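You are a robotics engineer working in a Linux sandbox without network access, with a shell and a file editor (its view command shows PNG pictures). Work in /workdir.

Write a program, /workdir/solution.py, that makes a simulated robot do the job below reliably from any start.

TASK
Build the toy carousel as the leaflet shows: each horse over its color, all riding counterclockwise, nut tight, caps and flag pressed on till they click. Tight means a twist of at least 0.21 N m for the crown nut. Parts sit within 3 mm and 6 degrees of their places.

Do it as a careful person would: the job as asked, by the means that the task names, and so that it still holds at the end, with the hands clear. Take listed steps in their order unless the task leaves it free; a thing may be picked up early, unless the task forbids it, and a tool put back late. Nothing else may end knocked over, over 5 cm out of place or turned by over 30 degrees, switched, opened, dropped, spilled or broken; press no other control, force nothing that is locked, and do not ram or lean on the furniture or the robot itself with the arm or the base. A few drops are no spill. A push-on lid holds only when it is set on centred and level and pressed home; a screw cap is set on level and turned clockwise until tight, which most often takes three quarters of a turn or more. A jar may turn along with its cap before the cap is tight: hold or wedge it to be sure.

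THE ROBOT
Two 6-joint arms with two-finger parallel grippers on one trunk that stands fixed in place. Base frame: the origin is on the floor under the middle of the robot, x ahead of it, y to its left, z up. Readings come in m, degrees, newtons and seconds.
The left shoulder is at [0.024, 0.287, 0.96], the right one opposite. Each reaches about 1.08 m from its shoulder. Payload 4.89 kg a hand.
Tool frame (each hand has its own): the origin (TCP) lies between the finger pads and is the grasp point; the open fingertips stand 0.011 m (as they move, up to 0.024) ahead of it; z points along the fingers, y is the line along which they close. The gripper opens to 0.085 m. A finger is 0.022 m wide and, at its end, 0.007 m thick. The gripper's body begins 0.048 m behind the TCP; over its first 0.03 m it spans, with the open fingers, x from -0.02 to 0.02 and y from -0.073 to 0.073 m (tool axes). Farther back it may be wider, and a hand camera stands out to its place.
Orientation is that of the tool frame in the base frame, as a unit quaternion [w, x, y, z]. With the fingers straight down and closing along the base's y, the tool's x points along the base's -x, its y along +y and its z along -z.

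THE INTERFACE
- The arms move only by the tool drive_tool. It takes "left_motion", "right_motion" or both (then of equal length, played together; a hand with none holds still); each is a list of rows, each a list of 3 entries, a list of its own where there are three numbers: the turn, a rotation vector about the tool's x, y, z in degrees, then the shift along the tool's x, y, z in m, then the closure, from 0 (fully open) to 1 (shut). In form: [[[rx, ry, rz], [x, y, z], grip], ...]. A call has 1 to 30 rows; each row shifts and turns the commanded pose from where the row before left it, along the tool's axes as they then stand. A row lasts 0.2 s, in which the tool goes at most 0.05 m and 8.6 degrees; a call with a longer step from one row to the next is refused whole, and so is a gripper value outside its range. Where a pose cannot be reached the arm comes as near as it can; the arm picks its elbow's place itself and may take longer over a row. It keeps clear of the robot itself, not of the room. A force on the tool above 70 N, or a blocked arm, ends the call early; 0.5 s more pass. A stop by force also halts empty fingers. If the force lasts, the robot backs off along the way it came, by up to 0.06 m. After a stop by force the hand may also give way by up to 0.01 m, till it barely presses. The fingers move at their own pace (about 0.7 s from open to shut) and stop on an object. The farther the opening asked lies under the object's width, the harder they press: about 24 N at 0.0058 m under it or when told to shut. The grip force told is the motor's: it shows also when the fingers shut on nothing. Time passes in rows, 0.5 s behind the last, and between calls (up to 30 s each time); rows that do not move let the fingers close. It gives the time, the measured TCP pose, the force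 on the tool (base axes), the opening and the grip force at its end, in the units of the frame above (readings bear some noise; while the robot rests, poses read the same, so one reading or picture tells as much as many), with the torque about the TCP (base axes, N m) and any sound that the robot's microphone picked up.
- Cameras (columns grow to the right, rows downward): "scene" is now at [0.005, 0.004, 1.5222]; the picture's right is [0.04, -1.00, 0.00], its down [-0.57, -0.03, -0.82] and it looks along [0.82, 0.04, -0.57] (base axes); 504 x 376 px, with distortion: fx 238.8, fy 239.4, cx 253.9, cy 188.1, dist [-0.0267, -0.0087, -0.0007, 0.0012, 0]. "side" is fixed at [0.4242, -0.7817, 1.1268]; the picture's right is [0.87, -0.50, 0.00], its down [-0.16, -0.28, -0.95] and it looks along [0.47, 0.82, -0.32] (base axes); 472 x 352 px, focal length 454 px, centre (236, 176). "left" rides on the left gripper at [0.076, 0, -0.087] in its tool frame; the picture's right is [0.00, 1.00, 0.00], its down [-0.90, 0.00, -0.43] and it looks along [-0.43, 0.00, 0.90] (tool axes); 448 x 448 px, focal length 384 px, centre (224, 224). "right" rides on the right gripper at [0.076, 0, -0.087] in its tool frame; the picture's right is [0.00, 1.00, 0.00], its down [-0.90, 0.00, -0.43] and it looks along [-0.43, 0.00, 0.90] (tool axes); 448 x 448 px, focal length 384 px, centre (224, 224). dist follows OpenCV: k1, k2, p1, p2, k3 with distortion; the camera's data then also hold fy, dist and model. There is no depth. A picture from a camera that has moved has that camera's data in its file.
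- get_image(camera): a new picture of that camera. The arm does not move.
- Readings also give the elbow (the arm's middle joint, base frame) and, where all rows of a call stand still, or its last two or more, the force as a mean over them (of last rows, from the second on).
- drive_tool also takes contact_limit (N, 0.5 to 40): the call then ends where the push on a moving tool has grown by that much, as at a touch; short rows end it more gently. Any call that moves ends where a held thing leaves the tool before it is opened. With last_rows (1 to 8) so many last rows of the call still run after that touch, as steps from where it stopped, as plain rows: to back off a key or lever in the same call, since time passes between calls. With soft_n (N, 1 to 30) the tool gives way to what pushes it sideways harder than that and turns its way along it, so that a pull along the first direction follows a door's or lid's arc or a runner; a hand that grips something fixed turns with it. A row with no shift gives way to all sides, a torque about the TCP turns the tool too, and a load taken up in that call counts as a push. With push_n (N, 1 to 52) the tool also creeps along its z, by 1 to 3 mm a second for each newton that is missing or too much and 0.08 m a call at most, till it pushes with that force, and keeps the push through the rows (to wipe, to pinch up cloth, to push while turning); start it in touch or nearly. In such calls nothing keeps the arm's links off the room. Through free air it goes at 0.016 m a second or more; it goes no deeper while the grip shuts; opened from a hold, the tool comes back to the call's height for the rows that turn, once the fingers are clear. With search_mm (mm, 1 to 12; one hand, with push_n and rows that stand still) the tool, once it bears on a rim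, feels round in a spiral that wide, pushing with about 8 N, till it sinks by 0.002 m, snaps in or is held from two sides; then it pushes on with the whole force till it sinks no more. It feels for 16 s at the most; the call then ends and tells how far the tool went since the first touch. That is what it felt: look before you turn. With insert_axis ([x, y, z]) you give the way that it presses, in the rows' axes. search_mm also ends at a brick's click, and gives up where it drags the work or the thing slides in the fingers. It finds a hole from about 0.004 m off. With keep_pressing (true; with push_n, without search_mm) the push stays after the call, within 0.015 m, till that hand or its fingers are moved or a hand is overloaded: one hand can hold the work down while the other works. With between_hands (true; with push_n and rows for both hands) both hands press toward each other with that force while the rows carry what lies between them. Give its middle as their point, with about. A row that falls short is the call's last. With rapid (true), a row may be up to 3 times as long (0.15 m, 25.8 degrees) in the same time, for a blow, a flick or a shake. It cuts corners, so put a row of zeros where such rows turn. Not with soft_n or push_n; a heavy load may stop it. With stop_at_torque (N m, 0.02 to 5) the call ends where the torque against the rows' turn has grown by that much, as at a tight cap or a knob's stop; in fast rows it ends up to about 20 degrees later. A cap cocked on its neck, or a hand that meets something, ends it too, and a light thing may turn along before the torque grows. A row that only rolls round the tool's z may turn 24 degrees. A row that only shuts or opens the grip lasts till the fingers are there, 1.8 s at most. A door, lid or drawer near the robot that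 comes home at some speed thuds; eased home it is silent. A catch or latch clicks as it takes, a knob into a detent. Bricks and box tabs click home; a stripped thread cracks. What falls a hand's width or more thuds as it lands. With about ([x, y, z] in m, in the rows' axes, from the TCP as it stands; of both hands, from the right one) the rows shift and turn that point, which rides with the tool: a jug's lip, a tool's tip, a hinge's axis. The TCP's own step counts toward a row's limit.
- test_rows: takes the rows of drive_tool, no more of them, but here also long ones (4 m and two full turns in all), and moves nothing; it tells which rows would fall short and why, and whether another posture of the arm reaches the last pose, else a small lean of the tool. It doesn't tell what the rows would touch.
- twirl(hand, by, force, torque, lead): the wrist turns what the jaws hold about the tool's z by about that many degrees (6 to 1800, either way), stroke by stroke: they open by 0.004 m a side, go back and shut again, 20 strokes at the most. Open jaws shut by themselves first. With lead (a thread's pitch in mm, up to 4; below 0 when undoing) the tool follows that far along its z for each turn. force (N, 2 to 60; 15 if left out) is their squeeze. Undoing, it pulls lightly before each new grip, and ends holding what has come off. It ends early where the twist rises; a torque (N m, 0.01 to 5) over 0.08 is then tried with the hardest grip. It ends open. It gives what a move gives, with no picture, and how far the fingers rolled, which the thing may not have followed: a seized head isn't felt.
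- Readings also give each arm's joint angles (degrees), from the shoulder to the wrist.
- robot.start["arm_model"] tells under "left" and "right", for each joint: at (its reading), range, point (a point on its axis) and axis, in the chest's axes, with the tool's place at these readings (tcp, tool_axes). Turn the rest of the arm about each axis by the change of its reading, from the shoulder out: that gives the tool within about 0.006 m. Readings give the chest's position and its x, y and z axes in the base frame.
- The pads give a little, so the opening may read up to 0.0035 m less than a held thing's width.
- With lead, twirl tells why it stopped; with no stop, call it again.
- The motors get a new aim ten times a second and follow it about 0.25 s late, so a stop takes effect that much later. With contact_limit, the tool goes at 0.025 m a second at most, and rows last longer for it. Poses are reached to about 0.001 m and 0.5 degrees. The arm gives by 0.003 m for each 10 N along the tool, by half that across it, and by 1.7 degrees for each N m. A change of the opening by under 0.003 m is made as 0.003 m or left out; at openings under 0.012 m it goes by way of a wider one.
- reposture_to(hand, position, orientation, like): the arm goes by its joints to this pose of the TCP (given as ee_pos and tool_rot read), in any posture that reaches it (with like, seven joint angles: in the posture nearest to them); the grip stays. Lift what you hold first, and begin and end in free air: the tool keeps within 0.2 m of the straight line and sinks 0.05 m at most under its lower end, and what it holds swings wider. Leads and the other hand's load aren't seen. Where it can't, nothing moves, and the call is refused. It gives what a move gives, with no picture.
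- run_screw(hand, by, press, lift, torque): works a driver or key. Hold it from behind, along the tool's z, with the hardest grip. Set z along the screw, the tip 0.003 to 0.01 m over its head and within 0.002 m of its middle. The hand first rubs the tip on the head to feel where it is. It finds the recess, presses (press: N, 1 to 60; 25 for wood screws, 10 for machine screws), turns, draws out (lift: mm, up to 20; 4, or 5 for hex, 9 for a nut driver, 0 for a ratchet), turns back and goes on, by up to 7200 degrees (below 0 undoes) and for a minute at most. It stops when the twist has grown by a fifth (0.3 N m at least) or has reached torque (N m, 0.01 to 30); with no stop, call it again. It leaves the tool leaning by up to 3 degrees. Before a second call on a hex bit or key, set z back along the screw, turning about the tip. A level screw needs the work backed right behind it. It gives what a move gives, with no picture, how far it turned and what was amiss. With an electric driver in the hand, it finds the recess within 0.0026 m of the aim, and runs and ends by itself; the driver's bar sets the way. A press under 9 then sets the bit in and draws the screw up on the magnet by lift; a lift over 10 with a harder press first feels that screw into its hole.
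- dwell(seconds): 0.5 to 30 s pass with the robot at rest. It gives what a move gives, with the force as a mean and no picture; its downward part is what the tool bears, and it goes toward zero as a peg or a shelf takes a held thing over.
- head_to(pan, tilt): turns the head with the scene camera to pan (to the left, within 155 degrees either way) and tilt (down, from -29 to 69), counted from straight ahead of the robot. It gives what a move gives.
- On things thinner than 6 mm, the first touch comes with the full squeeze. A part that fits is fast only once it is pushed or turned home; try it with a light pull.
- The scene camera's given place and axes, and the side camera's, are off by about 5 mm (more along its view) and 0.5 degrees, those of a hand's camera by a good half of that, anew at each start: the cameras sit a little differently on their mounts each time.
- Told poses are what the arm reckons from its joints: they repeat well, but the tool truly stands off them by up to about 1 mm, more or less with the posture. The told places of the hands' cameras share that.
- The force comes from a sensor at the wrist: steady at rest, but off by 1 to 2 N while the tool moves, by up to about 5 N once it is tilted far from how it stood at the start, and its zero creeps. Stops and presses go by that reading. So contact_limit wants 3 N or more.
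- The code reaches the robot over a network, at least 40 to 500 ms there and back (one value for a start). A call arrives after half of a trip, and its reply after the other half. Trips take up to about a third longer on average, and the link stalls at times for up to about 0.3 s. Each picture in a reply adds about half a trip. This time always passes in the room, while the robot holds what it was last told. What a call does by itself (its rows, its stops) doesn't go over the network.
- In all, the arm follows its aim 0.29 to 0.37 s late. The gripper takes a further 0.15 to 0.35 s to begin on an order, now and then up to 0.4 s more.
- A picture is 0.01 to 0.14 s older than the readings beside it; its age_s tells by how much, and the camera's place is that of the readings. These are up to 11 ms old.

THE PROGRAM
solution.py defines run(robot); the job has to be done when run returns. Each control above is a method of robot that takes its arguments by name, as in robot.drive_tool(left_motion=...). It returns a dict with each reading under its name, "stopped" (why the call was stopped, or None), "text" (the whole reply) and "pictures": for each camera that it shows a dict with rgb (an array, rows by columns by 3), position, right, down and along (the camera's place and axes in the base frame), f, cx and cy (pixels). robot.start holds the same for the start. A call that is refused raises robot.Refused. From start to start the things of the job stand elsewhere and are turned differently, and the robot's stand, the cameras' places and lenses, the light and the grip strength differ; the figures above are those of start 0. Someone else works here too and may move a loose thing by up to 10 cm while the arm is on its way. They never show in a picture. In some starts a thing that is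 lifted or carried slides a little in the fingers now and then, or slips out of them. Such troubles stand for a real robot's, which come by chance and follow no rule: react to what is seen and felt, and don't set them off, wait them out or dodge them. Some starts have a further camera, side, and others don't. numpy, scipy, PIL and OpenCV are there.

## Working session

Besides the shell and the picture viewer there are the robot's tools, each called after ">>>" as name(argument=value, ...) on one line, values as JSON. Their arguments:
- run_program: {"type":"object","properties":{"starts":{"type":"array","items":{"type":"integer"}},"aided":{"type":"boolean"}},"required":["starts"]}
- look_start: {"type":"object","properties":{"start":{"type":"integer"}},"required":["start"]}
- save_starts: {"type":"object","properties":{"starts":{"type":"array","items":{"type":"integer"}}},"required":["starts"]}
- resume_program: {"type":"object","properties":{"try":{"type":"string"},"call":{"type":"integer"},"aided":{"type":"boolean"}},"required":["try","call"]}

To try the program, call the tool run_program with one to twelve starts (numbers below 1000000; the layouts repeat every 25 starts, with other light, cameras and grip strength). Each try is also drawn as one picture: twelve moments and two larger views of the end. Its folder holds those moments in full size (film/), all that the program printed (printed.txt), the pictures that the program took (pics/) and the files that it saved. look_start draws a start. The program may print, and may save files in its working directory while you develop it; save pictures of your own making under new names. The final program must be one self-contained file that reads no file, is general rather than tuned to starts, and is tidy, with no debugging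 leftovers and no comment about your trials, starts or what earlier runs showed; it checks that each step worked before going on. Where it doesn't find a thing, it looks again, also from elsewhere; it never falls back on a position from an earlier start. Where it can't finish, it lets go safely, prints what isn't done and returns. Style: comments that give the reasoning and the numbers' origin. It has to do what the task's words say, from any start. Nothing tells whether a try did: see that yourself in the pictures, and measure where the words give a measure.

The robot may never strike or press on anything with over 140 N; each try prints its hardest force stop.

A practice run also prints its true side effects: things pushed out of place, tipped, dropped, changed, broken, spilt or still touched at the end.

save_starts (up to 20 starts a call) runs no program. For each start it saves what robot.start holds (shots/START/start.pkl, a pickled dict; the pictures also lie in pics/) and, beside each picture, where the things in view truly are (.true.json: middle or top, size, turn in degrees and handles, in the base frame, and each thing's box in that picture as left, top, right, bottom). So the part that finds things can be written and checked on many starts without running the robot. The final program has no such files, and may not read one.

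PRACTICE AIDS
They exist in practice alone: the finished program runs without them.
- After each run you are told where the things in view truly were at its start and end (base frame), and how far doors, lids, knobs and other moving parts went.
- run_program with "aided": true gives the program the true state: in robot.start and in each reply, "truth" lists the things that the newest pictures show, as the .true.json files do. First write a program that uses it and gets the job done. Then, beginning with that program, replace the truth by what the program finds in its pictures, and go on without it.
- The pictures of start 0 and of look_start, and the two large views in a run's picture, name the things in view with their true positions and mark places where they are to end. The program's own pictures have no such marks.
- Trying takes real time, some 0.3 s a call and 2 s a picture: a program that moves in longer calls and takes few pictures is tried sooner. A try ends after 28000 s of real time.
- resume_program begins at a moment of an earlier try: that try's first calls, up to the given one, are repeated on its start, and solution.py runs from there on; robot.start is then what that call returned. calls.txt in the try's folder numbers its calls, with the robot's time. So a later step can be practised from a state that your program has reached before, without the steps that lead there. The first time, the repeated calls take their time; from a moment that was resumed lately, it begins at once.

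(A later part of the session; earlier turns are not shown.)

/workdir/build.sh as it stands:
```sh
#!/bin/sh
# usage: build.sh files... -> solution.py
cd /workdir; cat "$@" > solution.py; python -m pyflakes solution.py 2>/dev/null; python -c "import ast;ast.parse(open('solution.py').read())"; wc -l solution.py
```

```bash
cd /workdir; for s in 123 129 130; do echo == $s; grep -v "down[0-9]\|push z" runs/031_start$s/dev.txt | grep -B4 -A5 "PRINT" | sed 's/  */ /g' | cut -c1-230; done; for s in 125 128 132; do echo == $s; grep -E "FIND|LOST|PUT DOWN" runs/031_start$s/dev.txt | sed 's/  */ /g' | cut -c1-200; done
```

```text
== 123
 360.6 look#42 r c159 0.7s *yellow horse s0.97 h1.00 n131 d[ 0.3 -0. -0.5] l0.3 E[ 0.7 -0.7 0.5] t0 y0 ; deck s1.00 h0.31 n77 d[ 0. 0. -1.1] l0.0 E[ 0.1 -1. -0.3] t0 y-1 ; pole@yellow s0.99 h1.00 n47 d[ 0.8 -0.5 -1.1] l1.0 E[ 1. -
 381.9 look#43 r c167 0.6s deck s1.00 h0.31 n73 d[ 0.1 0.1 -0.1] l0.0 E[ 0.2 -1. -0.4] t0 y-1 ; yellow horse s0.95 h1.00 n100 d[ 0.7 0.5 -0.1] l0.5 E[ 0.8 -1. 0.3] t0 y0
 381.9 PLAN pink horse pink right cost 2.4 tilt 22/23 0.3s
 393.4 look#44 r c171 0.4s pink horse s0.98 h1.00 n210 d[ 1.2 -0.8 0. ] l0.0 E[-0.4 -0.2 0.6] t0 y-0
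 393.4 PRINT Trouble: the pink horse has to be taken in another way
 393.4 PLAN pink horse pink right cost 2.0 tilt 23/23 0.3s
 402.7 look#45 r c174 0.4s pink horse s0.99 h1.00 n371 d[ 0.8 -0.4 0. ] l0.0 E[ 0.4 -0.6 0.6] t0 y0 ; cap s0.50 h1.00 n6 d[0. 0. 0.] l0.0 E[-1.4 -0. 0.2] t0
 409.8 picked w15.9
 413.8 look#46 r c179 0.6s *pink horse s0.95 h0.76 n289 d[ 0.3 0.2 -0. ] l0.6 E[ 0. -0.8 0.2] t0 y-0 ; deck s0.95 h0.34 n86 d[-0.4 0.2 0.2] l0.0 E[-0.2 -0.8 -0.1] t0 y-1 ; pole@pink s0.79 h1.00 n66 d[0.9 0.2 0.2] l1.6 E[ 0.5 -0.1 
 416.3 look#47 r c181 0.6s *pink horse s0.95 h0.76 n292 d[-0. -0. -0.] l0.1 E[ 0.2 -0.8 0.3] t0 y-0 ; deck s0.99 h0.31 n79 d[-0.1 0.1 0.1] l0.0 E[-0.3 -0.7 -0.1] t0 y-1 ; pole@pink s0.83 h0.99 n73 d[-0.2 0.1 0.1] l1.5 E[0.4 0. 0.2
== 129
1369.0 | 518 twirl fingers rolled: 1.0 / strokes: 2 / stopped: the twist at the wrist rose to the torque asked for
1371.8 look#105 r c521 0.2s canopy s0.94 h0.80 n101 d[-0.3 -0. -0.1] l0.0 E[ 0.6 -0.1 -0.4] t0 ; nut s0.97 h1.00 n69 d[-0.2 0.2 -0.3] l0.0
1371.8 PLAN flag None right cost 18.3 relay tilt 38/52 3.2s
1383.7 look#106 r c525 0.2s flag s0.95 h1.00 n151 d[ 0.3 -0.7 -0.1] l90.6
1383.7 PRINT Trouble: the flag has to be taken in another way
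1383.7 PLAN flag None right cost 12.4 relay tilt 1/0 21.0s
1413.6 look#107 r c528 0.2s canopy s0.00 h0.00 n0 d[0. 0. 0.] l0.0 E[ 0.6 -0.1 -0.4] t0 ; flag s0.99 h1.00 n125 d[ 0.3 0.7 -0.6] l90.6
1420.7 picked w18.8
1420.7 PUT DOWN flag [644.3 -33. 749.8]
1425.8 look#108 r c533 0.2s *flag s0.95 h0.78 n102 d[ 0. -0. -0.4] l89.6
== 130
 438.5 look#49 r c191 0.7s *pink horse s0.94 h0.83 n325 d[ 0.3 0.3 -0.4] l0.3 E[-0.2 1.4 -0.4] t0 y-0 ; deck s0.98 h0.33 n83 d[ 0.2 0.7 -0. ] l0.0 E[ 0. 1.3 -0.7] t0 y-0 ; pole@pink s0.82 h0.98 n61 d[ 0.8 1. -0. ] l0.6 E[ 0.9 1.5 
 464.1 look#50 r c202 0.6s deck s0.98 h0.34 n77 d[-0.3 0.2 0. ] l0.0 E[-0.3 1.4 -0.7] t0 y-0 ; pink horse s1.00 h0.99 n245 d[-0.3 0.5 0. ] l0.2 E[-0.4 0.9 -0. ] t0 y-1
 464.1 PLAN green horse green right cost 1.9 tilt 22/23 0.4s
 471.3 look#51 r c206 0.5s green horse s1.00 h1.00 n371 d[ 1.3 -1. 0. ] l0.0 E[0.2 1.1 0. ] t0 y0
 471.3 PRINT Trouble: the green horse has to be taken in another way
 471.3 PLAN green horse green right cost 2.3 tilt 22/23 0.3s
 480.6 look#52 r c209 0.5s deck s0.58 h0.05 n7 d[0. 0. 0.] l0.0 E[-0.3 1.4 -0.7] t0 y-0 ; green horse s0.99 h1.00 n198 d[-1.1 1. 0. ] l0.0 E[-0.9 2.1 0. ] t0 y0
 487.6 picked w16.1
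 493.4 look#53 r c214 0.6s *green horse s0.95 h1.00 n137 d[ 1. 0.4 -0.4] l0.7 E[-0.4 1.5 -0.4] t0 y-0 ; deck s0.97 h0.35 n79 d[-0.3 -0.1 -0. ] l0.0 E[-0.6 1.3 -0.7] t0 y-1 ; pole@green s0.93 h1.00 n64 d[ 0.1 0.5 -0. ] l1.2 E[ 0.3 
 495.8 look#54 r c216 0.6s *green horse s0.97 h1.00 n138 d[-0. -0. -0.] l0.1 E[-0.4 1.7 -0.4] t1 y-0 ; deck s1.00 h0.32 n72 d[ 0. 0.2 -0.1] l0.0 E[-0.6 1.6 -0.7] t0 y-0 ; pole@green s0.91 h1.00 n69 d[ 0. 0.2 -0.1] l1.3 E[ 0.3 1.8 
== 125
 538.3 PUT DOWN green horse [660.5 -10. 738.9]
1261.3 PUT DOWN flag [653.7 -5.1 743.1]
== 128
1183.8 PUT DOWN flag [633.8 -45.3 743.8]
== 132
 93.1 PUT DOWN deck [842.8 24.3 739.7]
 526.5 PUT DOWN green horse [700.5 160. 741. ]
1287.0 PUT DOWN flag [660.9 -8.1 742.4]
```

```bash
cd /workdir; ./build.sh src/[a-y]_*.py; python tmp/lint.py; cp solution.py final_v4.py; awk 'length>100' solution.py | wc -l; grep -n -i "start [0-9]\|trial\|debug\|open(\|pickle\|truth" solution.py; sed -n 1,45p solution.py
```

```text
2403 solution.py
unused def run
unused local edges {'eye'}
0
"""Builds the toy carousel: column, poles, horses, caps, canopy, crown nut and flag.

The hand cameras find the parts by fitting their shapes to the pictures. For each part a hand
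and a grasp are planned that suit both its place on the table and its seat; where there is
none, the part is first set down in between. Over the seat, pin and held part are measured in
one picture, and the last millimetres are done by feel. After each step the program looks
again, and goes on from whatever it then finds.
"""

from collections import Counter
from functools import cached_property
from itertools import islice, product

import cv2
import numpy as np
from scipy.ndimage import gaussian_filter1d
from scipy.spatial.transform import Rotation

MM = 1e-3
UP = np.array([0.0, 0.0, 1.0])


# ---------------------------------------------------------------------------------------
# Poses are 4 x 4 matrices (or stacks of them), lengths metres, angles degrees.
# ---------------------------------------------------------------------------------------

def pose(turn=(0, 0, 0), place=(0, 0, 0)):
    """A pose from a rotation vector (or a stack of them) and a position."""
    turn, place = np.broadcast_arrays(np.asarray(turn, float), np.asarray(place, float))
    T = np.zeros(turn.shape[:-1] + (4, 4))
    R = Rotation.from_rotvec(np.radians(turn).reshape(-1, 3)).as_matrix()
    T[..., :3, :3] = R.reshape(turn.shape + (3,))
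    T[..., :3, 3] = place
    T[..., 3, 3] = 1
    return T


def shift(x=0.0, y=0.0, z=0.0):
    return pose(place=(x, y, z))


def spin(angle):
    return pose(np.multiply.outer(angle, UP))
```

>>> run_program(starts=[134,135,136,137,138,139,140,141,142,143,144,145])

```text
start 134: the program ran to its end; ended at 1347 s after 529 calls; force stops 0; side effects: none; picture: runs/032_start134/film.png
truly, at the start (base frame, m): carousel deck middle [0.817, 0.058, 0.843], turned -94.0 degrees; center column middle [0.643, 0.138, 0.792], turned -165.0 degrees; horse pole middle [0.92, -0.171, 0.799], turned 171.0 degrees; carousel horse middle [0.78, -0.202, 0.772], turned -89.0 degrees; horse pole middle [0.913, -0.219, 0.799], turned 171.0 degrees; carousel horse middle [0.826, -0.112, 0.772], turned -83.0 degrees; horse pole middle [0.905, -0.266, 0.799], turned 171.0 degrees; carousel horse middle [0.685, -0.322, 0.772], turned 113.0 degrees; horse pole middle [0.898, -0.313, 0.799], turned 171.0 degrees; carousel horse middle [0.77, -0.315, 0.772], turned -98.0 degrees; horse pole middle [0.89, -0.361, 0.799], turned 171.0 degrees; carousel horse middle [0.73, -0.221, 0.772], turned 94.0 degrees; striped canopy middle [0.859, 0.307, 0.768], turned -176.0 degrees; pole cap middle [1.058, -0.2, 0.748], turned 48.0 degrees; pole cap middle [0.828, -0.321, 0.748], turned 140.0 degrees; pole cap middle [0.82, -0.359, 0.748], turned 103.0 degrees
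truly, at the end (base frame, m): carousel deck middle [0.816, 0.059, 0.843], turned -94.0 degrees; center column middle [0.816, 0.059, 0.822], turned -175.0 degrees; horse pole middle [0.745, 0.062, 0.804], turned -152.0 degrees; carousel horse middle [0.744, 0.063, 0.816], turned -94.0 degrees; horse pole middle [0.79, -0.009, 0.804], turned 178.0 degrees; carousel horse middle [0.791, -0.009, 0.816], turned -22.0 degrees; horse pole middle [0.798, 0.128, 0.804], turned -138.0 degrees; carousel horse middle [0.872, 0.013, 0.816], turned 50.0 degrees; horse pole middle [0.872, 0.013, 0.804], turned -179.0 degrees; carousel horse middle [0.877, 0.098, 0.816], turned 122.0 degrees; horse pole middle [0.877, 0.098, 0.804], turned -129.0 degrees; carousel horse middle [0.798, 0.128, 0.816], turned -165.0 degrees; striped canopy middle [0.817, 0.059, 0.892], turned 160.0 degrees; pole cap middle [0.745, 0.062, 0.857], turned -8.0 degrees; pole cap middle [0.798, 0.128, 0.857], turned 116.0 degrees; pole cap middle [0.791, -0.008, 0.859], turned 133.0 degrees
Trouble: the canopy is not where it was

start 135: the program ran to its end; ended at 1641 s after 694 calls; force stops 0; side effects: none; picture: runs/032_start135/film.png
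truly, at the start (base frame, m): carousel deck middle [0.814, 0.02, 0.843], turned -93.0 degrees; center column middle [0.688, 0.228, 0.792], turned -151.0 degrees; horse pole middle [0.92, -0.158, 0.799], turned -156.0 degrees; carousel horse middle [0.771, -0.201, 0.772], turned -111.0 degrees; horse pole middle [0.939, -0.202, 0.799], turned -156.0 degrees; carousel horse middle [0.84, -0.156, 0.772], turned -86.0 degrees; horse pole middle [0.959, -0.246, 0.799], turned -156.0 degrees; carousel horse middle [0.758, -0.305, 0.772], turned 83.0 degrees; horse pole middle [0.978, -0.289, 0.799], turned -156.0 degrees; carousel horse middle [0.717, -0.438, 0.772], turned -82.0 degrees; horse pole middle [0.998, -0.333, 0.799], turned -156.0 degrees; carousel horse middle [0.84, -0.249, 0.772], turned 88.0 degrees; striped canopy middle [0.848, 0.314, 0.768], turned -95.0 degrees; pole cap middle [0.631, -0.117, 0.748], turned -46.0 degrees; pole cap middle [0.72, -0.371, 0.748], turned 134.0 degrees; pole cap middle [0.948, -0.444, 0.748], turned -59.0 degrees
truly, at the end (base frame, m): carousel deck middle [0.814, 0.02, 0.843], turned -93.0 degrees; center column middle [0.813, 0.021, 0.822], turned -159.0 degrees; horse pole middle [0.874, 0.06, 0.804], turned -86.0 degrees; carousel horse middle [0.742, 0.023, 0.816], turned -93.0 degrees; horse pole middle [0.87, -0.024, 0.804], turned -147.0 degrees; carousel horse middle [0.788, -0.047, 0.816], turned -21.0 degrees; horse pole middle [0.794, 0.09, 0.804], turned -102.0 degrees; carousel horse middle [0.869, -0.024, 0.816], turned 52.0 degrees; horse pole middle [0.788, -0.047, 0.804], turned -141.0 degrees; carousel horse middle [0.873, 0.06, 0.816], turned 123.0 degrees; horse pole middle [0.742, 0.023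, 0.804], turned -124.0 degrees; carousel horse middle [0.794, 0.09, 0.817], turned -165.0 degrees; striped canopy middle [0.814, 0.02, 0.892], turned -113.0 degrees; pole cap middle [0.794, 0.09, 0.859], turned -94.0 degrees; pole cap middle [0.87, -0.024, 0.857], turned 146.0 degrees; pole cap middle [0.873, 0.06, 0.857], turned 31.0 degrees
Trouble: the nut slipped out of the fingers
Trouble: the nut slipped out of the fingers
Trouble: the flag has moved too far in the fingers

start 136: the program ran to its end; ended at 1325 s after 505 calls; force stops 0; side effects: none; picture: runs/032_start136/film.png
truly, at the start (base frame, m): carousel deck middle [0.807, -0.024, 0.843], turned -92.0 degrees; center column middle [0.631, 0.182, 0.792], turned -152.0 degrees; horse pole middle [0.994, -0.201, 0.799], turned 165.0 degrees; carousel horse middle [0.746, -0.236, 0.772], turned -88.0 degrees; horse pole middle [0.981, -0.247, 0.799], turned 165.0 degrees; carousel horse middle [0.87, -0.208, 0.772], turned -57.0 degrees; horse pole middle [0.968, -0.293, 0.799], turned 165.0 degrees; carousel horse middle [0.651, -0.307, 0.772], turned 81.0 degrees; horse pole middle [0.956, -0.34, 0.799], turned 165.0 degrees; carousel horse middle [0.746, -0.364, 0.772], turned -101.0 degrees; horse pole middle [0.943, -0.386, 0.799], turned 165.0 degrees; carousel horse middle [0.848, -0.335, 0.772], turned 52.0 degrees; striped canopy middle [0.819, 0.229, 0.768], turned -74.0 degrees; pole cap middle [0.65, -0.378, 0.748], turned -1.0 degrees; pole cap middle [0.998, -0.046, 0.748], turned -118.0 degrees; pole cap middle [0.646, -0.433, 0.748], turned 0.0 degrees
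truly, at the end (base frame, m): carousel deck middle [0.806, -0.024, 0.843], turned -92.0 degrees; center column middle [0.805, -0.024, 0.822], turned -162.0 degrees; horse pole middle [0.734, -0.022, 0.804], turned 168.0 degrees; carousel horse middle [0.734, -0.022, 0.816], turned -92.0 degrees; horse pole middle [0.782, -0.091, 0.804], turned 169.0 degrees; carousel horse middle [0.782, -0.092, 0.816], turned -20.0 degrees; horse pole middle [0.786, 0.046, 0.804], turned -135.0 degrees; carousel horse middle [0.863, -0.068, 0.816], turned 52.0 degrees; horse pole middle [0.863, -0.068, 0.804], turned -177.0 degrees; carousel horse middle [0.865, 0.017, 0.816], turned 124.0 degrees; horse pole middle [0.865, 0.017, 0.804], turned 173.0 degrees; carousel horse middle [0.786, 0.045, 0.816], turned -164.0 degrees; striped canopy middle [0.806, -0.023, 0.892], turned -116.0 degrees; pole cap middle [0.865, 0.018, 0.857], turned 75.0 degrees; pole cap middle [0.734, -0.022, 0.857], turned 150.0 degrees; pole cap middle [0.782, -0.092, 0.857], turned 22.0 degrees

start 137: the program ran to its end; ended at 1320 s after 522 calls; force stops 0; side effects: none; picture: runs/032_start137/film.png
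truly, at the start (base frame, m): carousel deck middle [0.871, -0.097, 0.843], turned 178.0 degrees; center column middle [0.69, -0.099, 0.792], turned -116.0 degrees; horse pole middle [0.945, -0.248, 0.799], turned -170.0 degrees; carousel horse middle [0.813, -0.354, 0.772], turned -110.0 degrees; horse pole middle [0.953, -0.295, 0.799], turned -170.0 degrees; carousel horse middle [0.885, -0.265, 0.772], turned -81.0 degrees; horse pole middle [0.962, -0.343, 0.799], turned -170.0 degrees; carousel horse middle [0.754, -0.432, 0.772], turned 107.0 degrees; horse pole middle [0.97, -0.39, 0.799], turned -170.0 degrees; carousel horse middle [0.843, -0.488, 0.772], turned -74.0 degrees; horse pole middle [0.978, -0.437, 0.799], turned -170.0 degrees; carousel horse middle [0.896, -0.425, 0.772], turned 92.0 degrees; striped canopy middle [0.912, 0.176, 0.768], turned 13.0 degrees; pole cap middle [0.751, -0.317, 0.748], turned -89.0 degrees; pole cap middle [1.09, -0.162, 0.748], turned -78.0 degrees; pole cap middle [0.761, -0.517, 0.748], turned 93.0 degrees
truly, at the end (base frame, m): carousel deck middle [0.871, -0.097, 0.843], turned 178.0 degrees; center column middle [0.87, -0.097, 0.822], turned -118.0 degrees; horse pole middle [0.94, -0.077, 0.804], turned -114.0 degrees; carousel horse middle [0.873, -0.025, 0.816], turned 178.0 degrees; horse pole middle [0.911, -0.156, 0.804], turned -177.0 degrees; carousel horse middle [0.804, -0.072, 0.816], turned -110.0 degrees; horse pole middle [0.873, -0.024, 0.804], turned -135.0 degrees; carousel horse middle [0.827, -0.154, 0.816], turned -38.0 degrees; horse pole middle [0.827, -0.154, 0.804], turned -147.0 degrees; carousel horse middle [0.912, -0.157, 0.816], turned 34.0 degrees; horse pole middle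 [0.803, -0.072, 0.804], turned -140.0 degrees; carousel horse middle [0.94, -0.076, 0.816], turned 106.0 degrees; striped canopy middle [0.871, -0.096, 0.892], turned -25.0 degrees; pole cap middle [0.911, -0.156, 0.857], turned -16.0 degrees; pole cap middle [0.803, -0.072, 0.857], turned -165.0 degrees; pole cap middle [0.94, -0.077, 0.857], turned 169.0 degrees

start 138: the program ran to its end; ended at 1297 s after 516 calls; force stops 0; side effects: none; picture: runs/032_start138/film.png
truly, at the start (base frame, m): carousel deck middle [0.866, -0.039, 0.843], turned -79.0 degrees; center column middle [0.626, 0.004, 0.792], turned -152.0 degrees; horse pole middle [0.926, -0.264, 0.799], turned 176.0 degrees; carousel horse middle [0.634, -0.239, 0.772], turned -123.0 degrees; horse pole middle [0.923, -0.312, 0.799], turned 176.0 degrees; carousel horse middle [0.721, -0.275, 0.772], turned -59.0 degrees; horse pole middle [0.92, -0.36, 0.799], turned 176.0 degrees; carousel horse middle [0.777, -0.43, 0.772], turned 113.0 degrees; horse pole middle [0.917, -0.408, 0.799], turned 176.0 degrees; carousel horse middle [0.844, -0.468, 0.772], turned -74.0 degrees; horse pole middle [0.914, -0.456, 0.799], turned 176.0 degrees; carousel horse middle [0.777, -0.299, 0.772], turned 95.0 degrees; striped canopy middle [0.847, 0.267, 0.768], turned -177.0 degrees; pole cap middle [0.687, -0.134, 0.748], turned -128.0 degrees; pole cap middle [0.858, -0.403, 0.748], turned 47.0 degrees; pole cap middle [0.617, -0.386, 0.748], turned -62.0 degrees
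truly, at the end (base frame, m): carousel deck middle [0.85, -0.041, 0.843], turned -79.0 degrees; center column middle [0.85, -0.041, 0.822], turned -171.0 degrees; horse pole middle [0.916, -0.071, 0.804], turned -155.0 degrees; carousel horse middle [0.779, -0.055, 0.816], turned -79.0 degrees; horse pole middle [0.9, 0.012, 0.804], turned -162.0 degrees; carousel horse middle [0.842, -0.113, 0.816], turned -7.0 degrees; horse pole middle [0.842, -0.112, 0.804], turned -158.0 degrees; carousel horse middle [0.916, -0.071, 0.816], turned 65.0 degrees; horse pole middle [0.816, 0.022, 0.804], turned 179.0 degrees; carousel horse middle [0.899, 0.012, 0.816], turned 137.0 degrees; horse pole middle [0.78, -0.055, 0.804], turned -148.0 degrees; carousel horse middle [0.816, 0.021, 0.816], turned -152.0 degrees; striped canopy middle [0.851, -0.041, 0.892], turned 144.0 degrees; pole cap middle [0.9, 0.012, 0.857], turned -109.0 degrees; pole cap middle [0.842, -0.112, 0.857], turned 78.0 degrees; pole cap middle [0.916, -0.071, 0.857], turned -32.0 degrees

start 139: the program ran to its end; ended at 1299 s after 505 calls; force stops 0; side effects: none; picture: runs/032_start139/film.png
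truly, at the start (base frame, m): carousel deck middle [0.84, 0.098, 0.843], turned 103.0 degrees; center column middle [0.636, 0.165, 0.792], turned 167.0 degrees; horse pole middle [0.899, -0.086, 0.799], turned -153.0 degrees; carousel horse middle [0.707, -0.093, 0.772], turned -123.0 degrees; horse pole middle [0.92, -0.129, 0.799], turned -153.0 degrees; carousel horse middle [0.818, -0.092, 0.772], turned -54.0 degrees; horse pole middle [0.942, -0.172, 0.799], turned -153.0 degrees; carousel horse middle [0.652, -0.27, 0.772], turned 55.0 degrees; horse pole middle [0.963, -0.214, 0.799], turned -153.0 degrees; carousel horse middle [0.734, -0.249, 0.772], turned -116.0 degrees; horse pole middle [0.985, -0.257, 0.799], turned -153.0 degrees; carousel horse middle [0.828, -0.182, 0.772], turned 76.0 degrees; striped canopy middle [0.855, 0.456, 0.768], turned 102.0 degrees; pole cap middle [0.615, -0.043, 0.748], turned -159.0 degrees; pole cap middle [0.635, -0.338, 0.748], turned 116.0 degrees; pole cap middle [0.834, -0.304, 0.748], turned -168.0 degrees
truly, at the end (base frame, m): carousel deck middle [0.839, 0.099, 0.843], turned 103.0 degrees; center column middle [0.839, 0.1, 0.822], turned 152.0 degrees; horse pole middle [0.91, 0.116, 0.804], turned 163.0 degrees; carousel horse middle [0.909, 0.115, 0.816], turned 103.0 degrees; horse pole middle [0.877, 0.038, 0.804], turned -120.0 degrees; carousel horse middle [0.845, 0.172, 0.816], turned 175.0 degrees; horse pole middle [0.845, 0.171, 0.804], turned -165.0 degrees; carousel horse middle [0.773, 0.126, 0.816], turned -113.0 degrees; horse pole middle [0.792, 0.045, 0.804], turned -107.0 degrees; carousel horse middle [0.792, 0.044, 0.816], turned -41.0 degrees; horse pole middle [0.773, 0.127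, 0.804], turned -93.0 degrees; carousel horse middle [0.877, 0.037, 0.816], turned 31.0 degrees; striped canopy middle [0.839, 0.099, 0.892], turned 74.0 degrees; pole cap middle [0.845, 0.172, 0.857], turned -160.0 degrees; pole cap middle [0.773, 0.127, 0.857], turned 105.0 degrees; pole cap middle [0.877, 0.038, 0.857], turned -108.0 degrees

start 140: the program ran to its end; ended at 1332 s after 537 calls; force stops 0; side effects: none; picture: runs/032_start140/film.png
truly, at the start (base frame, m): carousel deck middle [0.859, -0.056, 0.843], turned 80.0 degrees; center column middle [0.639, 0.121, 0.792], turned 146.0 degrees; horse pole middle [1.012, -0.275, 0.799], turned 148.0 degrees; carousel horse middle [0.633, -0.205, 0.772], turned -121.0 degrees; horse pole middle [0.987, -0.316, 0.799], turned 148.0 degrees; carousel horse middle [0.752, -0.288, 0.772], turned -106.0 degrees; horse pole middle [0.962, -0.356, 0.799], turned 148.0 degrees; carousel horse middle [0.691, -0.41, 0.772], turned 91.0 degrees; horse pole middle [0.937, -0.397, 0.799], turned 148.0 degrees; carousel horse middle [0.744, -0.399, 0.772], turned -91.0 degrees; horse pole middle [0.912, -0.438, 0.799], turned 148.0 degrees; carousel horse middle [0.841, -0.272, 0.772], turned 98.0 degrees; striped canopy middle [0.845, 0.271, 0.768], turned -97.0 degrees; pole cap middle [0.646, 0.029, 0.748], turned -84.0 degrees; pole cap middle [0.646, -0.275, 0.748], turned -66.0 degrees; pole cap middle [0.646, -0.408, 0.748], turned 33.0 degrees
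truly, at the end (base frame, m): carousel deck middle [0.859, -0.056, 0.843], turned 81.0 degrees; center column middle [0.859, -0.056, 0.822], turned 123.0 degrees; horse pole middle [0.795, -0.088, 0.804], turned 156.0 degrees; carousel horse middle [0.93, -0.064, 0.817], turned 81.0 degrees; horse pole middle [0.808, -0.004, 0.804], turned 166.0 degrees; carousel horse middle [0.888, 0.01, 0.816], turned 153.0 degrees; horse pole middle [0.87, -0.127, 0.804], turned 177.0 degrees; carousel horse middle [0.808, -0.004, 0.816], turned -133.0 degrees; horse pole middle [0.89, 0.009, 0.804], turned -175.0 degrees; carousel horse middle [0.794, -0.088, 0.816], turned -63.0 degrees; horse pole middle [0.93, -0.065, 0.804], turned -167.0 degrees; carousel horse middle [0.87, -0.127, 0.816], turned 9.0 degrees; striped canopy middle [0.859, -0.056, 0.892], turned -120.0 degrees; pole cap middle [0.888, 0.01, 0.858], turned -93.0 degrees; pole cap middle [0.931, -0.063, 0.857], turned -18.0 degrees; pole cap middle [0.795, -0.088, 0.857], turned 20.0 degrees
Trouble: the fingers missed the nut

start 141: the program ran to its end; ended at 1469 s after 538 calls; force stops 0; side effects: none; picture: runs/032_start141/film.png
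truly, at the start (base frame, m): carousel deck middle [0.793, 0.064, 0.843], turned 1.0 degrees; center column middle [0.754, 0.468, 0.792], turned 122.0 degrees; horse pole middle [0.893, -0.182, 0.799], turned -174.0 degrees; carousel horse middle [0.623, -0.094, 0.772], turned -105.0 degrees; horse pole middle [0.898, -0.23, 0.799], turned -174.0 degrees; carousel horse middle [0.754, -0.098, 0.772], turned -88.0 degrees; horse pole middle [0.903, -0.277, 0.799], turned -174.0 degrees; carousel horse middle [0.786, -0.228, 0.772], turned 94.0 degrees; horse pole middle [0.907, -0.325, 0.799], turned -174.0 degrees; carousel horse middle [0.804, -0.365, 0.772], turned -98.0 degrees; horse pole middle [0.912, -0.373, 0.799], turned -174.0 degrees; carousel horse middle [0.72, -0.229, 0.772], turned 65.0 degrees; striped canopy middle [0.849, 0.311, 0.768], turned -95.0 degrees; pole cap middle [0.726, -0.308, 0.748], turned -35.0 degrees; pole cap middle [0.664, -0.149, 0.748], turned 0.0 degrees; pole cap middle [0.928, -0.026, 0.748], turned 107.0 degrees
truly, at the end (base frame, m): carousel deck middle [0.793, 0.064, 0.843], turned 1.0 degrees; center column middle [0.793, 0.064, 0.822], turned 71.0 degrees; horse pole middle [0.862, 0.043, 0.804], turned -138.0 degrees; carousel horse middle [0.794, -0.008, 0.816], turned 1.0 degrees; horse pole middle [0.835, 0.123, 0.804], turned -156.0 degrees; carousel horse middle [0.862, 0.043, 0.816], turned 73.0 degrees; horse pole middle [0.794, -0.008, 0.804], turned -148.0 degrees; carousel horse middle [0.835, 0.123, 0.816], turned 145.0 degrees; horse pole middle [0.75, 0.121, 0.804], turned -170.0 degrees; carousel horse middle [0.75, 0.122, 0.816], turned -143.0 degrees; horse pole middle [0.725, 0.04, 0.804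], turned -142.0 degrees; carousel horse middle [0.726, 0.041, 0.816], turned -72.0 degrees; striped canopy middle [0.793, 0.064, 0.892], turned -109.0 degrees; pole cap middle [0.862, 0.043, 0.857], turned -14.0 degrees; pole cap middle [0.795, -0.008, 0.857], turned 39.0 degrees; pole cap middle [0.725, 0.04, 0.857], turned 59.0 degrees

start 142: the program ran to its end; ended at 1413 s after 554 calls; force stops 0; side effects: none; picture: runs/032_start142/film.png
truly, at the start (base frame, m): carousel deck middle [0.783, -0.066, 0.843], turned 96.0 degrees; center column middle [0.642, 0.371, 0.792], turned -81.0 degrees; horse pole middle [1.063, -0.251, 0.799], turned 143.0 degrees; carousel horse middle [0.713, -0.243, 0.772], turned -81.0 degrees; horse pole middle [1.035, -0.289, 0.799], turned 143.0 degrees; carousel horse middle [0.762, -0.269, 0.772], turned -71.0 degrees; horse pole middle [1.006, -0.328, 0.799], turned 143.0 degrees; carousel horse middle [0.707, -0.416, 0.772], turned 108.0 degrees; horse pole middle [0.977, -0.366, 0.799], turned 143.0 degrees; carousel horse middle [0.769, -0.365, 0.772], turned -114.0 degrees; horse pole middle [0.948, -0.404, 0.799], turned 143.0 degrees; carousel horse middle [0.848, -0.262, 0.772], turned 66.0 degrees; striped canopy middle [0.811, 0.202, 0.768], turned -80.0 degrees; pole cap middle [0.616, -0.164, 0.748], turned 10.0 degrees; pole cap middle [0.885, -0.328, 0.748], turned 155.0 degrees; pole cap middle [0.811, -0.478, 0.748], turned 174.0 degrees
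truly, at the end (base frame, m): carousel deck middle [0.782, -0.066, 0.843], turned 96.0 degrees; center column middle [0.782, -0.065, 0.822], turned -134.0 degrees; horse pole middle [0.719, -0.03, 0.804], turned 149.0 degrees; carousel horse middle [0.853, -0.057, 0.816], turned 97.0 degrees; horse pole middle [0.729, -0.114, 0.804], turned 152.0 degrees; carousel horse middle [0.797, 0.006, 0.816], turned 169.0 degrees; horse pole middle [0.796, 0.005, 0.804], turned -170.0 degrees; carousel horse middle [0.719, -0.03, 0.816], turned -120.0 degrees; horse pole middle [0.812, -0.131, 0.804], turned 134.0 degrees; carousel horse middle [0.729, -0.114, 0.816], turned -47.0 degrees; horse pole middle [0.854, -0.057, 0.804], turned -171.0 degrees; carousel horse middle [0.812, -0.13, 0.816], turned 24.0 degrees; striped canopy middle [0.782, -0.066, 0.892], turned -113.0 degrees; pole cap middle [0.812, -0.131, 0.857], turned 63.0 degrees; pole cap middle [0.796, 0.005, 0.857], turned -86.0 degrees; pole cap middle [0.719, -0.03, 0.857], turned 109.0 degrees
Trouble: the nut slipped out of the fingers
Trouble: the nut slipped out of the fingers
Trouble: the flag has to be taken in another way

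start 143: the program ran to its end; ended at 1280 s after 504 calls; force stops 0; side effects: none; picture: runs/032_start143/film.png
truly, at the start (base frame, m): carousel deck middle [0.825, 0.083, 0.843], turned -80.0 degrees; center column middle [0.642, 0.415, 0.792], turned 156.0 degrees; horse pole middle [0.927, -0.079, 0.799], turned 180.0 degrees; carousel horse middle [0.717, -0.129, 0.772], turned -92.0 degrees; horse pole middle [0.927, -0.127, 0.799], turned 180.0 degrees; carousel horse middle [0.825, -0.094, 0.772], turned -100.0 degrees; horse pole middle [0.927, -0.175, 0.799], turned 180.0 degrees; carousel horse middle [0.638, -0.128, 0.772], turned 126.0 degrees; horse pole middle [0.927, -0.223, 0.799], turned 180.0 degrees; carousel horse middle [0.762, -0.177, 0.772], turned -84.0 degrees; horse pole middle [0.927, -0.271, 0.799], turned 180.0 degrees; carousel horse middle [0.864, -0.231, 0.772], turned 69.0 degrees; striped canopy middle [0.816, 0.428, 0.768], turned 73.0 degrees; pole cap middle [0.868, -0.119, 0.748], turned -164.0 degrees; pole cap middle [0.674, 0.006, 0.748], turned 54.0 degrees; pole cap middle [0.733, -0.291, 0.748], turned 86.0 degrees
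truly, at the end (base frame, m): carousel deck middle [0.825, 0.083, 0.843], turned -80.0 degrees; center column middle [0.824, 0.083, 0.822], turned 139.0 degrees; horse pole middle [0.875, 0.135, 0.804], turned 154.0 degrees; carousel horse middle [0.754, 0.07, 0.816], turned -80.0 degrees; horse pole middle [0.754, 0.07, 0.804], turned -140.0 degrees; carousel horse middle [0.815, 0.011, 0.816], turned -8.0 degrees; horse pole middle [0.791, 0.146, 0.804], turned -122.0 degrees; carousel horse middle [0.89, 0.051, 0.816], turned 64.0 degrees; horse pole middle [0.815, 0.011, 0.804], turned -158.0 degrees; carousel horse middle [0.875, 0.135, 0.816], turned 136.0 degrees; horse pole middle [0.89, 0.052, 0.804], turned -176.0 degrees; carousel horse middle [0.791, 0.146, 0.816], turned -152.0 degrees; striped canopy middle [0.825, 0.082, 0.892], turned 52.0 degrees; pole cap middle [0.875, 0.135, 0.857], turned 116.0 degrees; pole cap middle [0.89, 0.052, 0.857], turned 101.0 degrees; pole cap middle [0.816, 0.011, 0.857], turned 123.0 degrees

start 144: the program ran to its end; ended at 1297 s after 525 calls; force stops 0; side effects: none; picture: runs/032_start144/film.png
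truly, at the start (base frame, m): carousel deck middle [0.817, 0.051, 0.843], turned -95.0 degrees; center column middle [0.693, 0.243, 0.792], turned -106.0 degrees; horse pole middle [0.915, -0.18, 0.799], turned 178.0 degrees; carousel horse middle [0.713, -0.182, 0.772], turned -75.0 degrees; horse pole middle [0.914, -0.228, 0.799], turned 178.0 degrees; carousel horse middle [0.823, -0.135, 0.772], turned -101.0 degrees; horse pole middle [0.912, -0.276, 0.799], turned 178.0 degrees; carousel horse middle [0.776, -0.294, 0.772], turned 96.0 degrees; horse pole middle [0.91, -0.324, 0.799], turned 178.0 degrees; carousel horse middle [0.829, -0.383, 0.772], turned -113.0 degrees; horse pole middle [0.908, -0.372, 0.799], turned 178.0 degrees; carousel horse middle [0.835, -0.235, 0.772], turned 60.0 degrees; striped canopy middle [0.859, 0.298, 0.768], turned 174.0 degrees; pole cap middle [0.633, -0.334, 0.748], turned 161.0 degrees; pole cap middle [0.677, 0.015, 0.748], turned -167.0 degrees; pole cap middle [0.726, -0.119, 0.748], turned 86.0 degrees
truly, at the end (base frame, m): carousel deck middle [0.817, 0.051, 0.843], turned -95.0 degrees; center column middle [0.817, 0.051, 0.822], turned -101.0 degrees; horse pole middle [0.745, 0.057, 0.804], turned -165.0 degrees; carousel horse middle [0.746, 0.056, 0.816], turned -95.0 degrees; horse pole middle [0.789, -0.016, 0.804], turned -161.0 degrees; carousel horse middle [0.789, -0.015, 0.816], turned -23.0 degrees; horse pole middle [0.801, 0.121, 0.804], turned -139.0 degrees; carousel horse middle [0.872, 0.004, 0.816], turned 49.0 degrees; horse pole middle [0.872, 0.003, 0.804], turned 177.0 degrees; carousel horse middle [0.879, 0.088, 0.816], turned 121.0 degrees; horse pole middle [0.879, 0.088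, 0.804], turned -128.0 degrees; carousel horse middle [0.801, 0.121, 0.816], turned -168.0 degrees; striped canopy middle [0.817, 0.05, 0.892], turned 158.0 degrees; pole cap middle [0.789, -0.016, 0.857], turned -166.0 degrees; pole cap middle [0.879, 0.088, 0.857], turned -166.0 degrees; pole cap middle [0.801, 0.121, 0.857], turned 9.0 degrees
Trouble: the column slipped out of the fingers

start 145: the program ran to its end; ended at 1455 s after 567 calls; force stops 0; side effects: none; picture: runs/032_start145/film.png
truly, at the start (base frame, m): carousel deck middle [0.849, 0.065, 0.843], turned -108.0 degrees; center column middle [0.66, 0.375, 0.792], turned 107.0 degrees; horse pole middle [0.903, -0.137, 0.799], turned -172.0 degrees; carousel horse middle [0.624, -0.081, 0.772], turned -90.0 degrees; horse pole middle [0.91, -0.185, 0.799], turned -172.0 degrees; carousel horse middle [0.765, -0.191, 0.772], turned -90.0 degrees; horse pole middle [0.917, -0.232, 0.799], turned -172.0 degrees; carousel horse middle [0.674, -0.226, 0.772], turned 109.0 degrees; horse pole middle [0.924, -0.28, 0.799], turned -172.0 degrees; carousel horse middle [0.844, -0.389, 0.772], turned -96.0 degrees; horse pole middle [0.931, -0.327, 0.799], turned -172.0 degrees; carousel horse middle [0.744, -0.283, 0.772], turned 93.0 degrees; striped canopy middle [0.86, 0.345, 0.768], turned -165.0 degrees; pole cap middle [0.639, -0.402, 0.748], turned -64.0 degrees; pole cap middle [0.784, -0.348, 0.748], turned 161.0 degrees; pole cap middle [0.675, 0.057, 0.748], turned 68.0 degrees
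truly, at the end (base frame, m): carousel deck middle [0.849, 0.065, 0.843], turned -108.0 degrees; center column middle [0.849, 0.065, 0.822], turned 74.0 degrees; horse pole middle [0.917, 0.088, 0.804], turned 159.0 degrees; carousel horse middle [0.78, 0.087, 0.816], turned -107.0 degrees; horse pole middle [0.892, 0.007, 0.804], turned -124.0 degrees; carousel horse middle [0.807, 0.006, 0.816], turned -36.0 degrees; horse pole middle [0.849, 0.137, 0.804], turned -119.0 degrees; carousel horse middle [0.891, 0.008, 0.816], turned 36.0 degrees; horse pole middle [0.807, 0.006, 0.804], turned -155.0 degrees; carousel horse middle [0.917, 0.088, 0.816], turned 108.0 degrees; horse pole middle [0.78, 0.087, 0.804], turned -148.0 degrees; carousel horse middle [0.849, 0.137, 0.816], turned 180.0 degrees; striped canopy middle [0.849, 0.065, 0.892], turned 179.0 degrees; pole cap middle [0.892, 0.007, 0.857], turned 33.0 degrees; pole cap middle [0.807, 0.006, 0.857], turned 165.0 degrees; pole cap middle [0.918, 0.088, 0.857], turned 17.0 degrees
```

```bash
cd /workdir; ls runs/032_start134; ls runs/032_start134/pics | wc -l; head -5 runs/032_start134/calls.txt | cut -c1-300; for s in 134 135 136 137 138 139 140 141 142 143 144 145; do echo $s $(grep -c -i "snap\|click" runs/032_start$s/calls.txt) $(grep -c -i "pop" runs/032_start$s/calls.txt) $(grep -c -i "thud" runs/032_start$s/calls.txt); done; grep -h "heard" runs/031_*/dev.txt | grep -o "heard: [a-z ,]*" | sort | uniq -c
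```

```text
calls.txt
film
film.png
pics
printed.txt
solution.py
232
1 3.2 s drive_tool
2 5.8 s drive_tool
3 6.0 s get_image
4 10.8 s drive_tool
5 11.0 s get_image
134 0 0 0
135 0 0 0
136 0 0 0
137 0 0 0
138 0 0 0
139 0 0 0
140 0 0 0
141 0 0 0
142 0 0 0
143 0 0 0
144 0 0 0
145 0 0 0
     72 heard: snap
```

```bash
cd /workdir; cat tmp/ver2.py; cat tmp/ver.py; ls runs/032_start134/pics | grep png | tr '\n' ' '; cat runs/032_start134/pics/$(ls runs/032_start134/pics | grep json | tail -1); awk '{printf "%s:%s%s ", $1, $2, substr($4,1,1)}' runs/032_start134/calls.txt | fold -w 4000 | sed -n 1,3p | cut -c1-4000 | tail -c 3500; grep -n "^COLOURS" src/*.py
```

```text
"""python ver2.py 025 [starts]: the last picture of each try that shows much of the uncovered deck"""
from dat import *
import os,re
A=[]
for d in sorted(glob.glob(f'/workdir/runs/{sys.argv[1]}_*')):
    if sys.argv[2:] and d.split('start')[1] not in sys.argv[2:]: continue
    F=sorted((f for f in glob.glob(d+'/pics/*.png') if re.search('left|right',f)),key=lambda f:-int(os.path.basename(f).split('_')[0]))
    for f in F:
        b,g,r=cv2.split(cv2.imread(f)[40:330,110:340].astype(float))
        if ((r>1.15*g)&(r<1.7*g)&(g>1.25*b)&(g<2.1*b)).mean()>0.17: break
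    im=cv2.imread(f)[::-1,::-1].copy()
    cv2.putText(im,d.split('start')[1]+' '+os.path.basename(f),(5,440),0,0.7,(0,0,0),2); A.append(im[:,:,::-1])
if '87' in sys.argv[2:]:
    im=cv2.imread(sorted(glob.glob('/workdir/runs/025_start87/film/*'))[-1]); print(im.shape); h,w=im.shape[:2]
    A.append(cv2.resize(im[int(h*.36):int(h*.64),int(w*.47):int(w*.47+h*.28)],(448,448),interpolation=cv2.INTER_CUBIC)[:,:,::-1])
montage(A,3 if len(A)<7 else 4,rot=False,scale=0.9)
"""python ver.py 025 : the last hand picture of each try (a.png), and the last one that shows the five caps (b.png)"""
from dat import *
import json,os,re
def pics(d):
    F=sorted((f for f in glob.glob(d+'/pics/*.png') if re.search('left|right',f)),key=lambda f:int(os.path.basename(f).split('_')[0]))
    return [(f,json.load(open(f[:-4]+'.json'))) for f in F]
A=[]
for d in sorted(glob.glob(f'/workdir/runs/{sys.argv[1]}_*')):
    P=pics(d); f,j=P[-1]
    if not A: print(j)
    im=cv2.imread(f)[::-1,::-1].copy(); cv2.putText(im,d.split('start')[1],(5,30),0,1,(0,0,0),2); A.append(im[:,:,::-1])
montage(A,4,rot=False,scale=0.8)
000_left.png 000_right.png 000_scene.png 000_side.png 004_right.png 007_right.png 009_right.png 012_right.png 014_right.png 017_right.png 019_right.png 022_right.png 024_right.png 028_left.png 031_left.png 033_left.png 036_left.png 038_left.png 041_left.png 043_left.png 046_left.png 048_left.png 051_left.png 053_left.png 057_left.png 064_left.png 076_left.png 081_right.png 088_right.png 095_right.png 100_right.png 106_right.png 113_right.png 117_right.png 123_right.png 130_right.png 135_right.png 141_right.png 147_right.png 152_right.png 157_right.png 164_right.png 169_right.png 175_right.png 177_right.png 189_right.png 194_left.png 199_left.png 208_left.png 213_right.png 218_right.png 227_right.png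 232_right.png 237_right.png 246_right.png 250_right.png 256_right.png 265_left.png 270_left.png 279_left.png 283_left.png 288_left.png 299_left.png 303_right.png 309_right.png 311_right.png 322_right.png 325_right.png 331_right.png 343_right.png 348_right.png 353_right.png 355_right.png 367_right.png 371_right.png 375_right.png 378_right.png 383_right.png 394_right.png 398_left.png 401_left.png 409_left.png 414_left.png 422_left.png 426_right.png 435_right.png 439_left.png 447_left.png 451_left.png 460_left.png 464_left.png 466_left.png 469_left.png 473_left.png 475_left.png 478_left.png 484_left.png 491_left.png 495_left.png 500_left.png 506_left.png 510_left.png 516_left.png 519_left.png 526_left.png 528_left.png 534_left.png 537_left.png 543_left.png 547_left.png 553_left.png 562_left.png 567_left.png 572_left.png 576_left.png 586_left.png {"position": [0.8226, 0.1352, 1.1102], "right": [0.998, -0.0635, -0.0005], "down": [-0.0571, -0.9006, 0.431], "along": [-0.0277, -0.4301, -0.9024], "f": 384.2, "cx": 224.0, "cy": 224.0, "age_s": 0.046}.5d 221:543.8d 222:547.7d 223:548.0g 224:550.2d 225:553.1d 226:554.8d 227:560.4d 228:560.7g 229:563.0d 230:567.7d 231:569.2d 232:575.5d 233:578.4d 234:579.9d 235:581.6d 236:581.9g 237:586.9d 238:588.4d 239:591.3d 240:591.6g 241:593.8d 242:596.7d 243:598.4d 244:605.0d 245:605.3g 246:607.4d 247:612.0d 248:613.5d 249:615.2d 250:616.9d 251:618.6d 252:620.3d 253:622.0d 254:623.7d 255:624.0g 256:630.4d 257:632.0d 258:636.1d 259:636.4g 260:638.5d 261:641.4d 262:642.9d 263:647.9d 264:648.1g 265:650.2d 266:650.5g 267:652.5d 268:657.2d 269:658.7d 270:660.4d 271:662.1d 272:663.8d 273:665.5d 274:667.1d 275:669.1d 276:670.8d 277:671.0g 278:674.0d 279:677.1d 280:677.3g 281:679.3d 282:682.2d 283:683.9d 284:689.4d 285:689.7g 286:691.7d 287:696.4d 288:697.9d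 289:699.6d 290:701.3d 291:703.0d 292:704.7d 293:706.4d 294:708.1d 295:709.8d 296:711.5d 297:711.8g 298:714.9d 299:716.2d 300:720.1d 301:720.3g 302:722.3d 303:725.2d 304:726.7d 305:730.3d 306:730.5g 307:732.7d 308:732.9g 309:735.0d 310:739.7d 311:741.2d 312:742.9d 313:744.6d 314:746.3d 315:748.0d 316:749.7d 317:751.4d 318:753.3d 319:755.0d 320:755.2g 321:757.4d 322:759.3d 323:759.6g 324:762.3d 325:764.6d 326:766.3d 327:766.6g 328:769.1d 329:772.2d 330:772.4g 331:774.4d 332:777.3d 333:779.0d 334:784.1d 335:784.4g 336:786.4d 337:791.3d 338:792.8d 339:794.5d 340:796.2d 341:797.9d 342:799.6d 343:802.3d 344:804.0d 345:804.2g 346:810.3d 347:812.3d 348:816.6d 349:816.8g 350:821.9d 351:825.5d 352:825.8g 353:828.2d 354:831.1d 355:833.0d 356:834.5d 357:837.4d 358:838.9d 359:840.6d 360:840.8g 361:844.0d 362:845.5d 363:849.2d 364:849.4g 365:851.8d 366:854.7d 367:856.2d 368:857.7d 369:860.5d 370:862.2d 371:864.0d 372:864.2g 373:871.3d 374:872.8d 375:878.1d 376:878.5g 377:880.7d 378:883.6
d 379:885.3d 380:886.8d 381:889.7d 382:891.0d 383:892.7d 384:893.0g 385:899.8d 386:901.1d 387:906.2d 388:906.5g 389:908.9d 390:911.8d 391:913.3d 392:914.8d 393:917.7d 394:919.2d 395:920.9d 396:921.1g 397:924.5d 398:925.8d 399:929.2d 400:929.5g 401:931.8d 402:934.7d 403:936.2d 404:937.7d 405:940.6d 406:942.1d 407:943.8d 408:944.0g 409:946.0d 410:948.1d 411:950.4d 412:950.6g 413:954.1d 414:954.3g 415:957.1d 416:959.8d 417:960.0g 418:961.9d 419:964.2d 420:966.1d 421:966.4g 422:969.6d 423:969.8g 424:972.0d 425:974.9d 426:975.2g 427:977.1d 428:980.0d 429:982.2d 430:987.2d 431:987.5g 432:989.4d 433:994.1d 434:998.6d 435:1002.9d 436:1005.2d 437:1007.0d 438:1007.2g 439:1009.7d 440:1011.4d 441:1014.7d 442:1015.0g 443:1017.0d 444:1019.9d 445:1021.6d 446:1025.3d 447:1025.5g 448:1027.5d 449:1032.2d 450:1034.7d 451:1036.2d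 452:1037.8d 453:1038.1g 454:1040.3d 455:1042.8d 456:1043.0g 457:1044.9d 458:1048.4d 459:1092.2t 460:1093.3d 461:1095.0d 462:1095.3g 463:1099.8d 464:1100.0g 465:1101.9d 466:1105.2d 467:1158.2t 468:1159.3d 469:1161.0d 470:1161.2g 471:1164.6d 472:1164.8g 473:1166.8d 474:1170.3d 475:1213.9t 476:1215.0d 477:1216.7d 478:1217.0g 479:1222.6d 480:1222.8g 481:1224.8d 482:1228.1d 483:1242.9t 484:1244.0d 485:1245.7d 486:1246.0g 487:1252.2d 488:1253.7d 489:1257.2d 490:1257.5g 491:1259.5d 492:1262.4d 493:1263.9d 494:1269.6d 495:1273.5d 496:1273.7g 497:1275.5d 498:1279.6d 499:1281.1d 500:1283.0d 501:1285.7d 502:1287.2d 503:1291.9d 504:1292.1g 505:1294.1d 506:1297.0d 507:1298.5d 508:1304.0d 509:1304.3g 510:1306.3d 511:1311.2d 512:1312.5d 513:1314.2d 514:1314.5g 515:1316.3d 516:1317.8d 517:1320.3d 518:1320.6g 519:1324.8d 520:1327.1d 521:1328.8d 522:1330.5d 523:1332.3d 524:1334.0d 525:1335.7d 526:1338.0d 527:1339.7d 528:1339.9g 529:1346.5d 
src/b_shapes.py:134:COLOURS = ('pink', 'blue', 'yellow', 'green', 'white')
```

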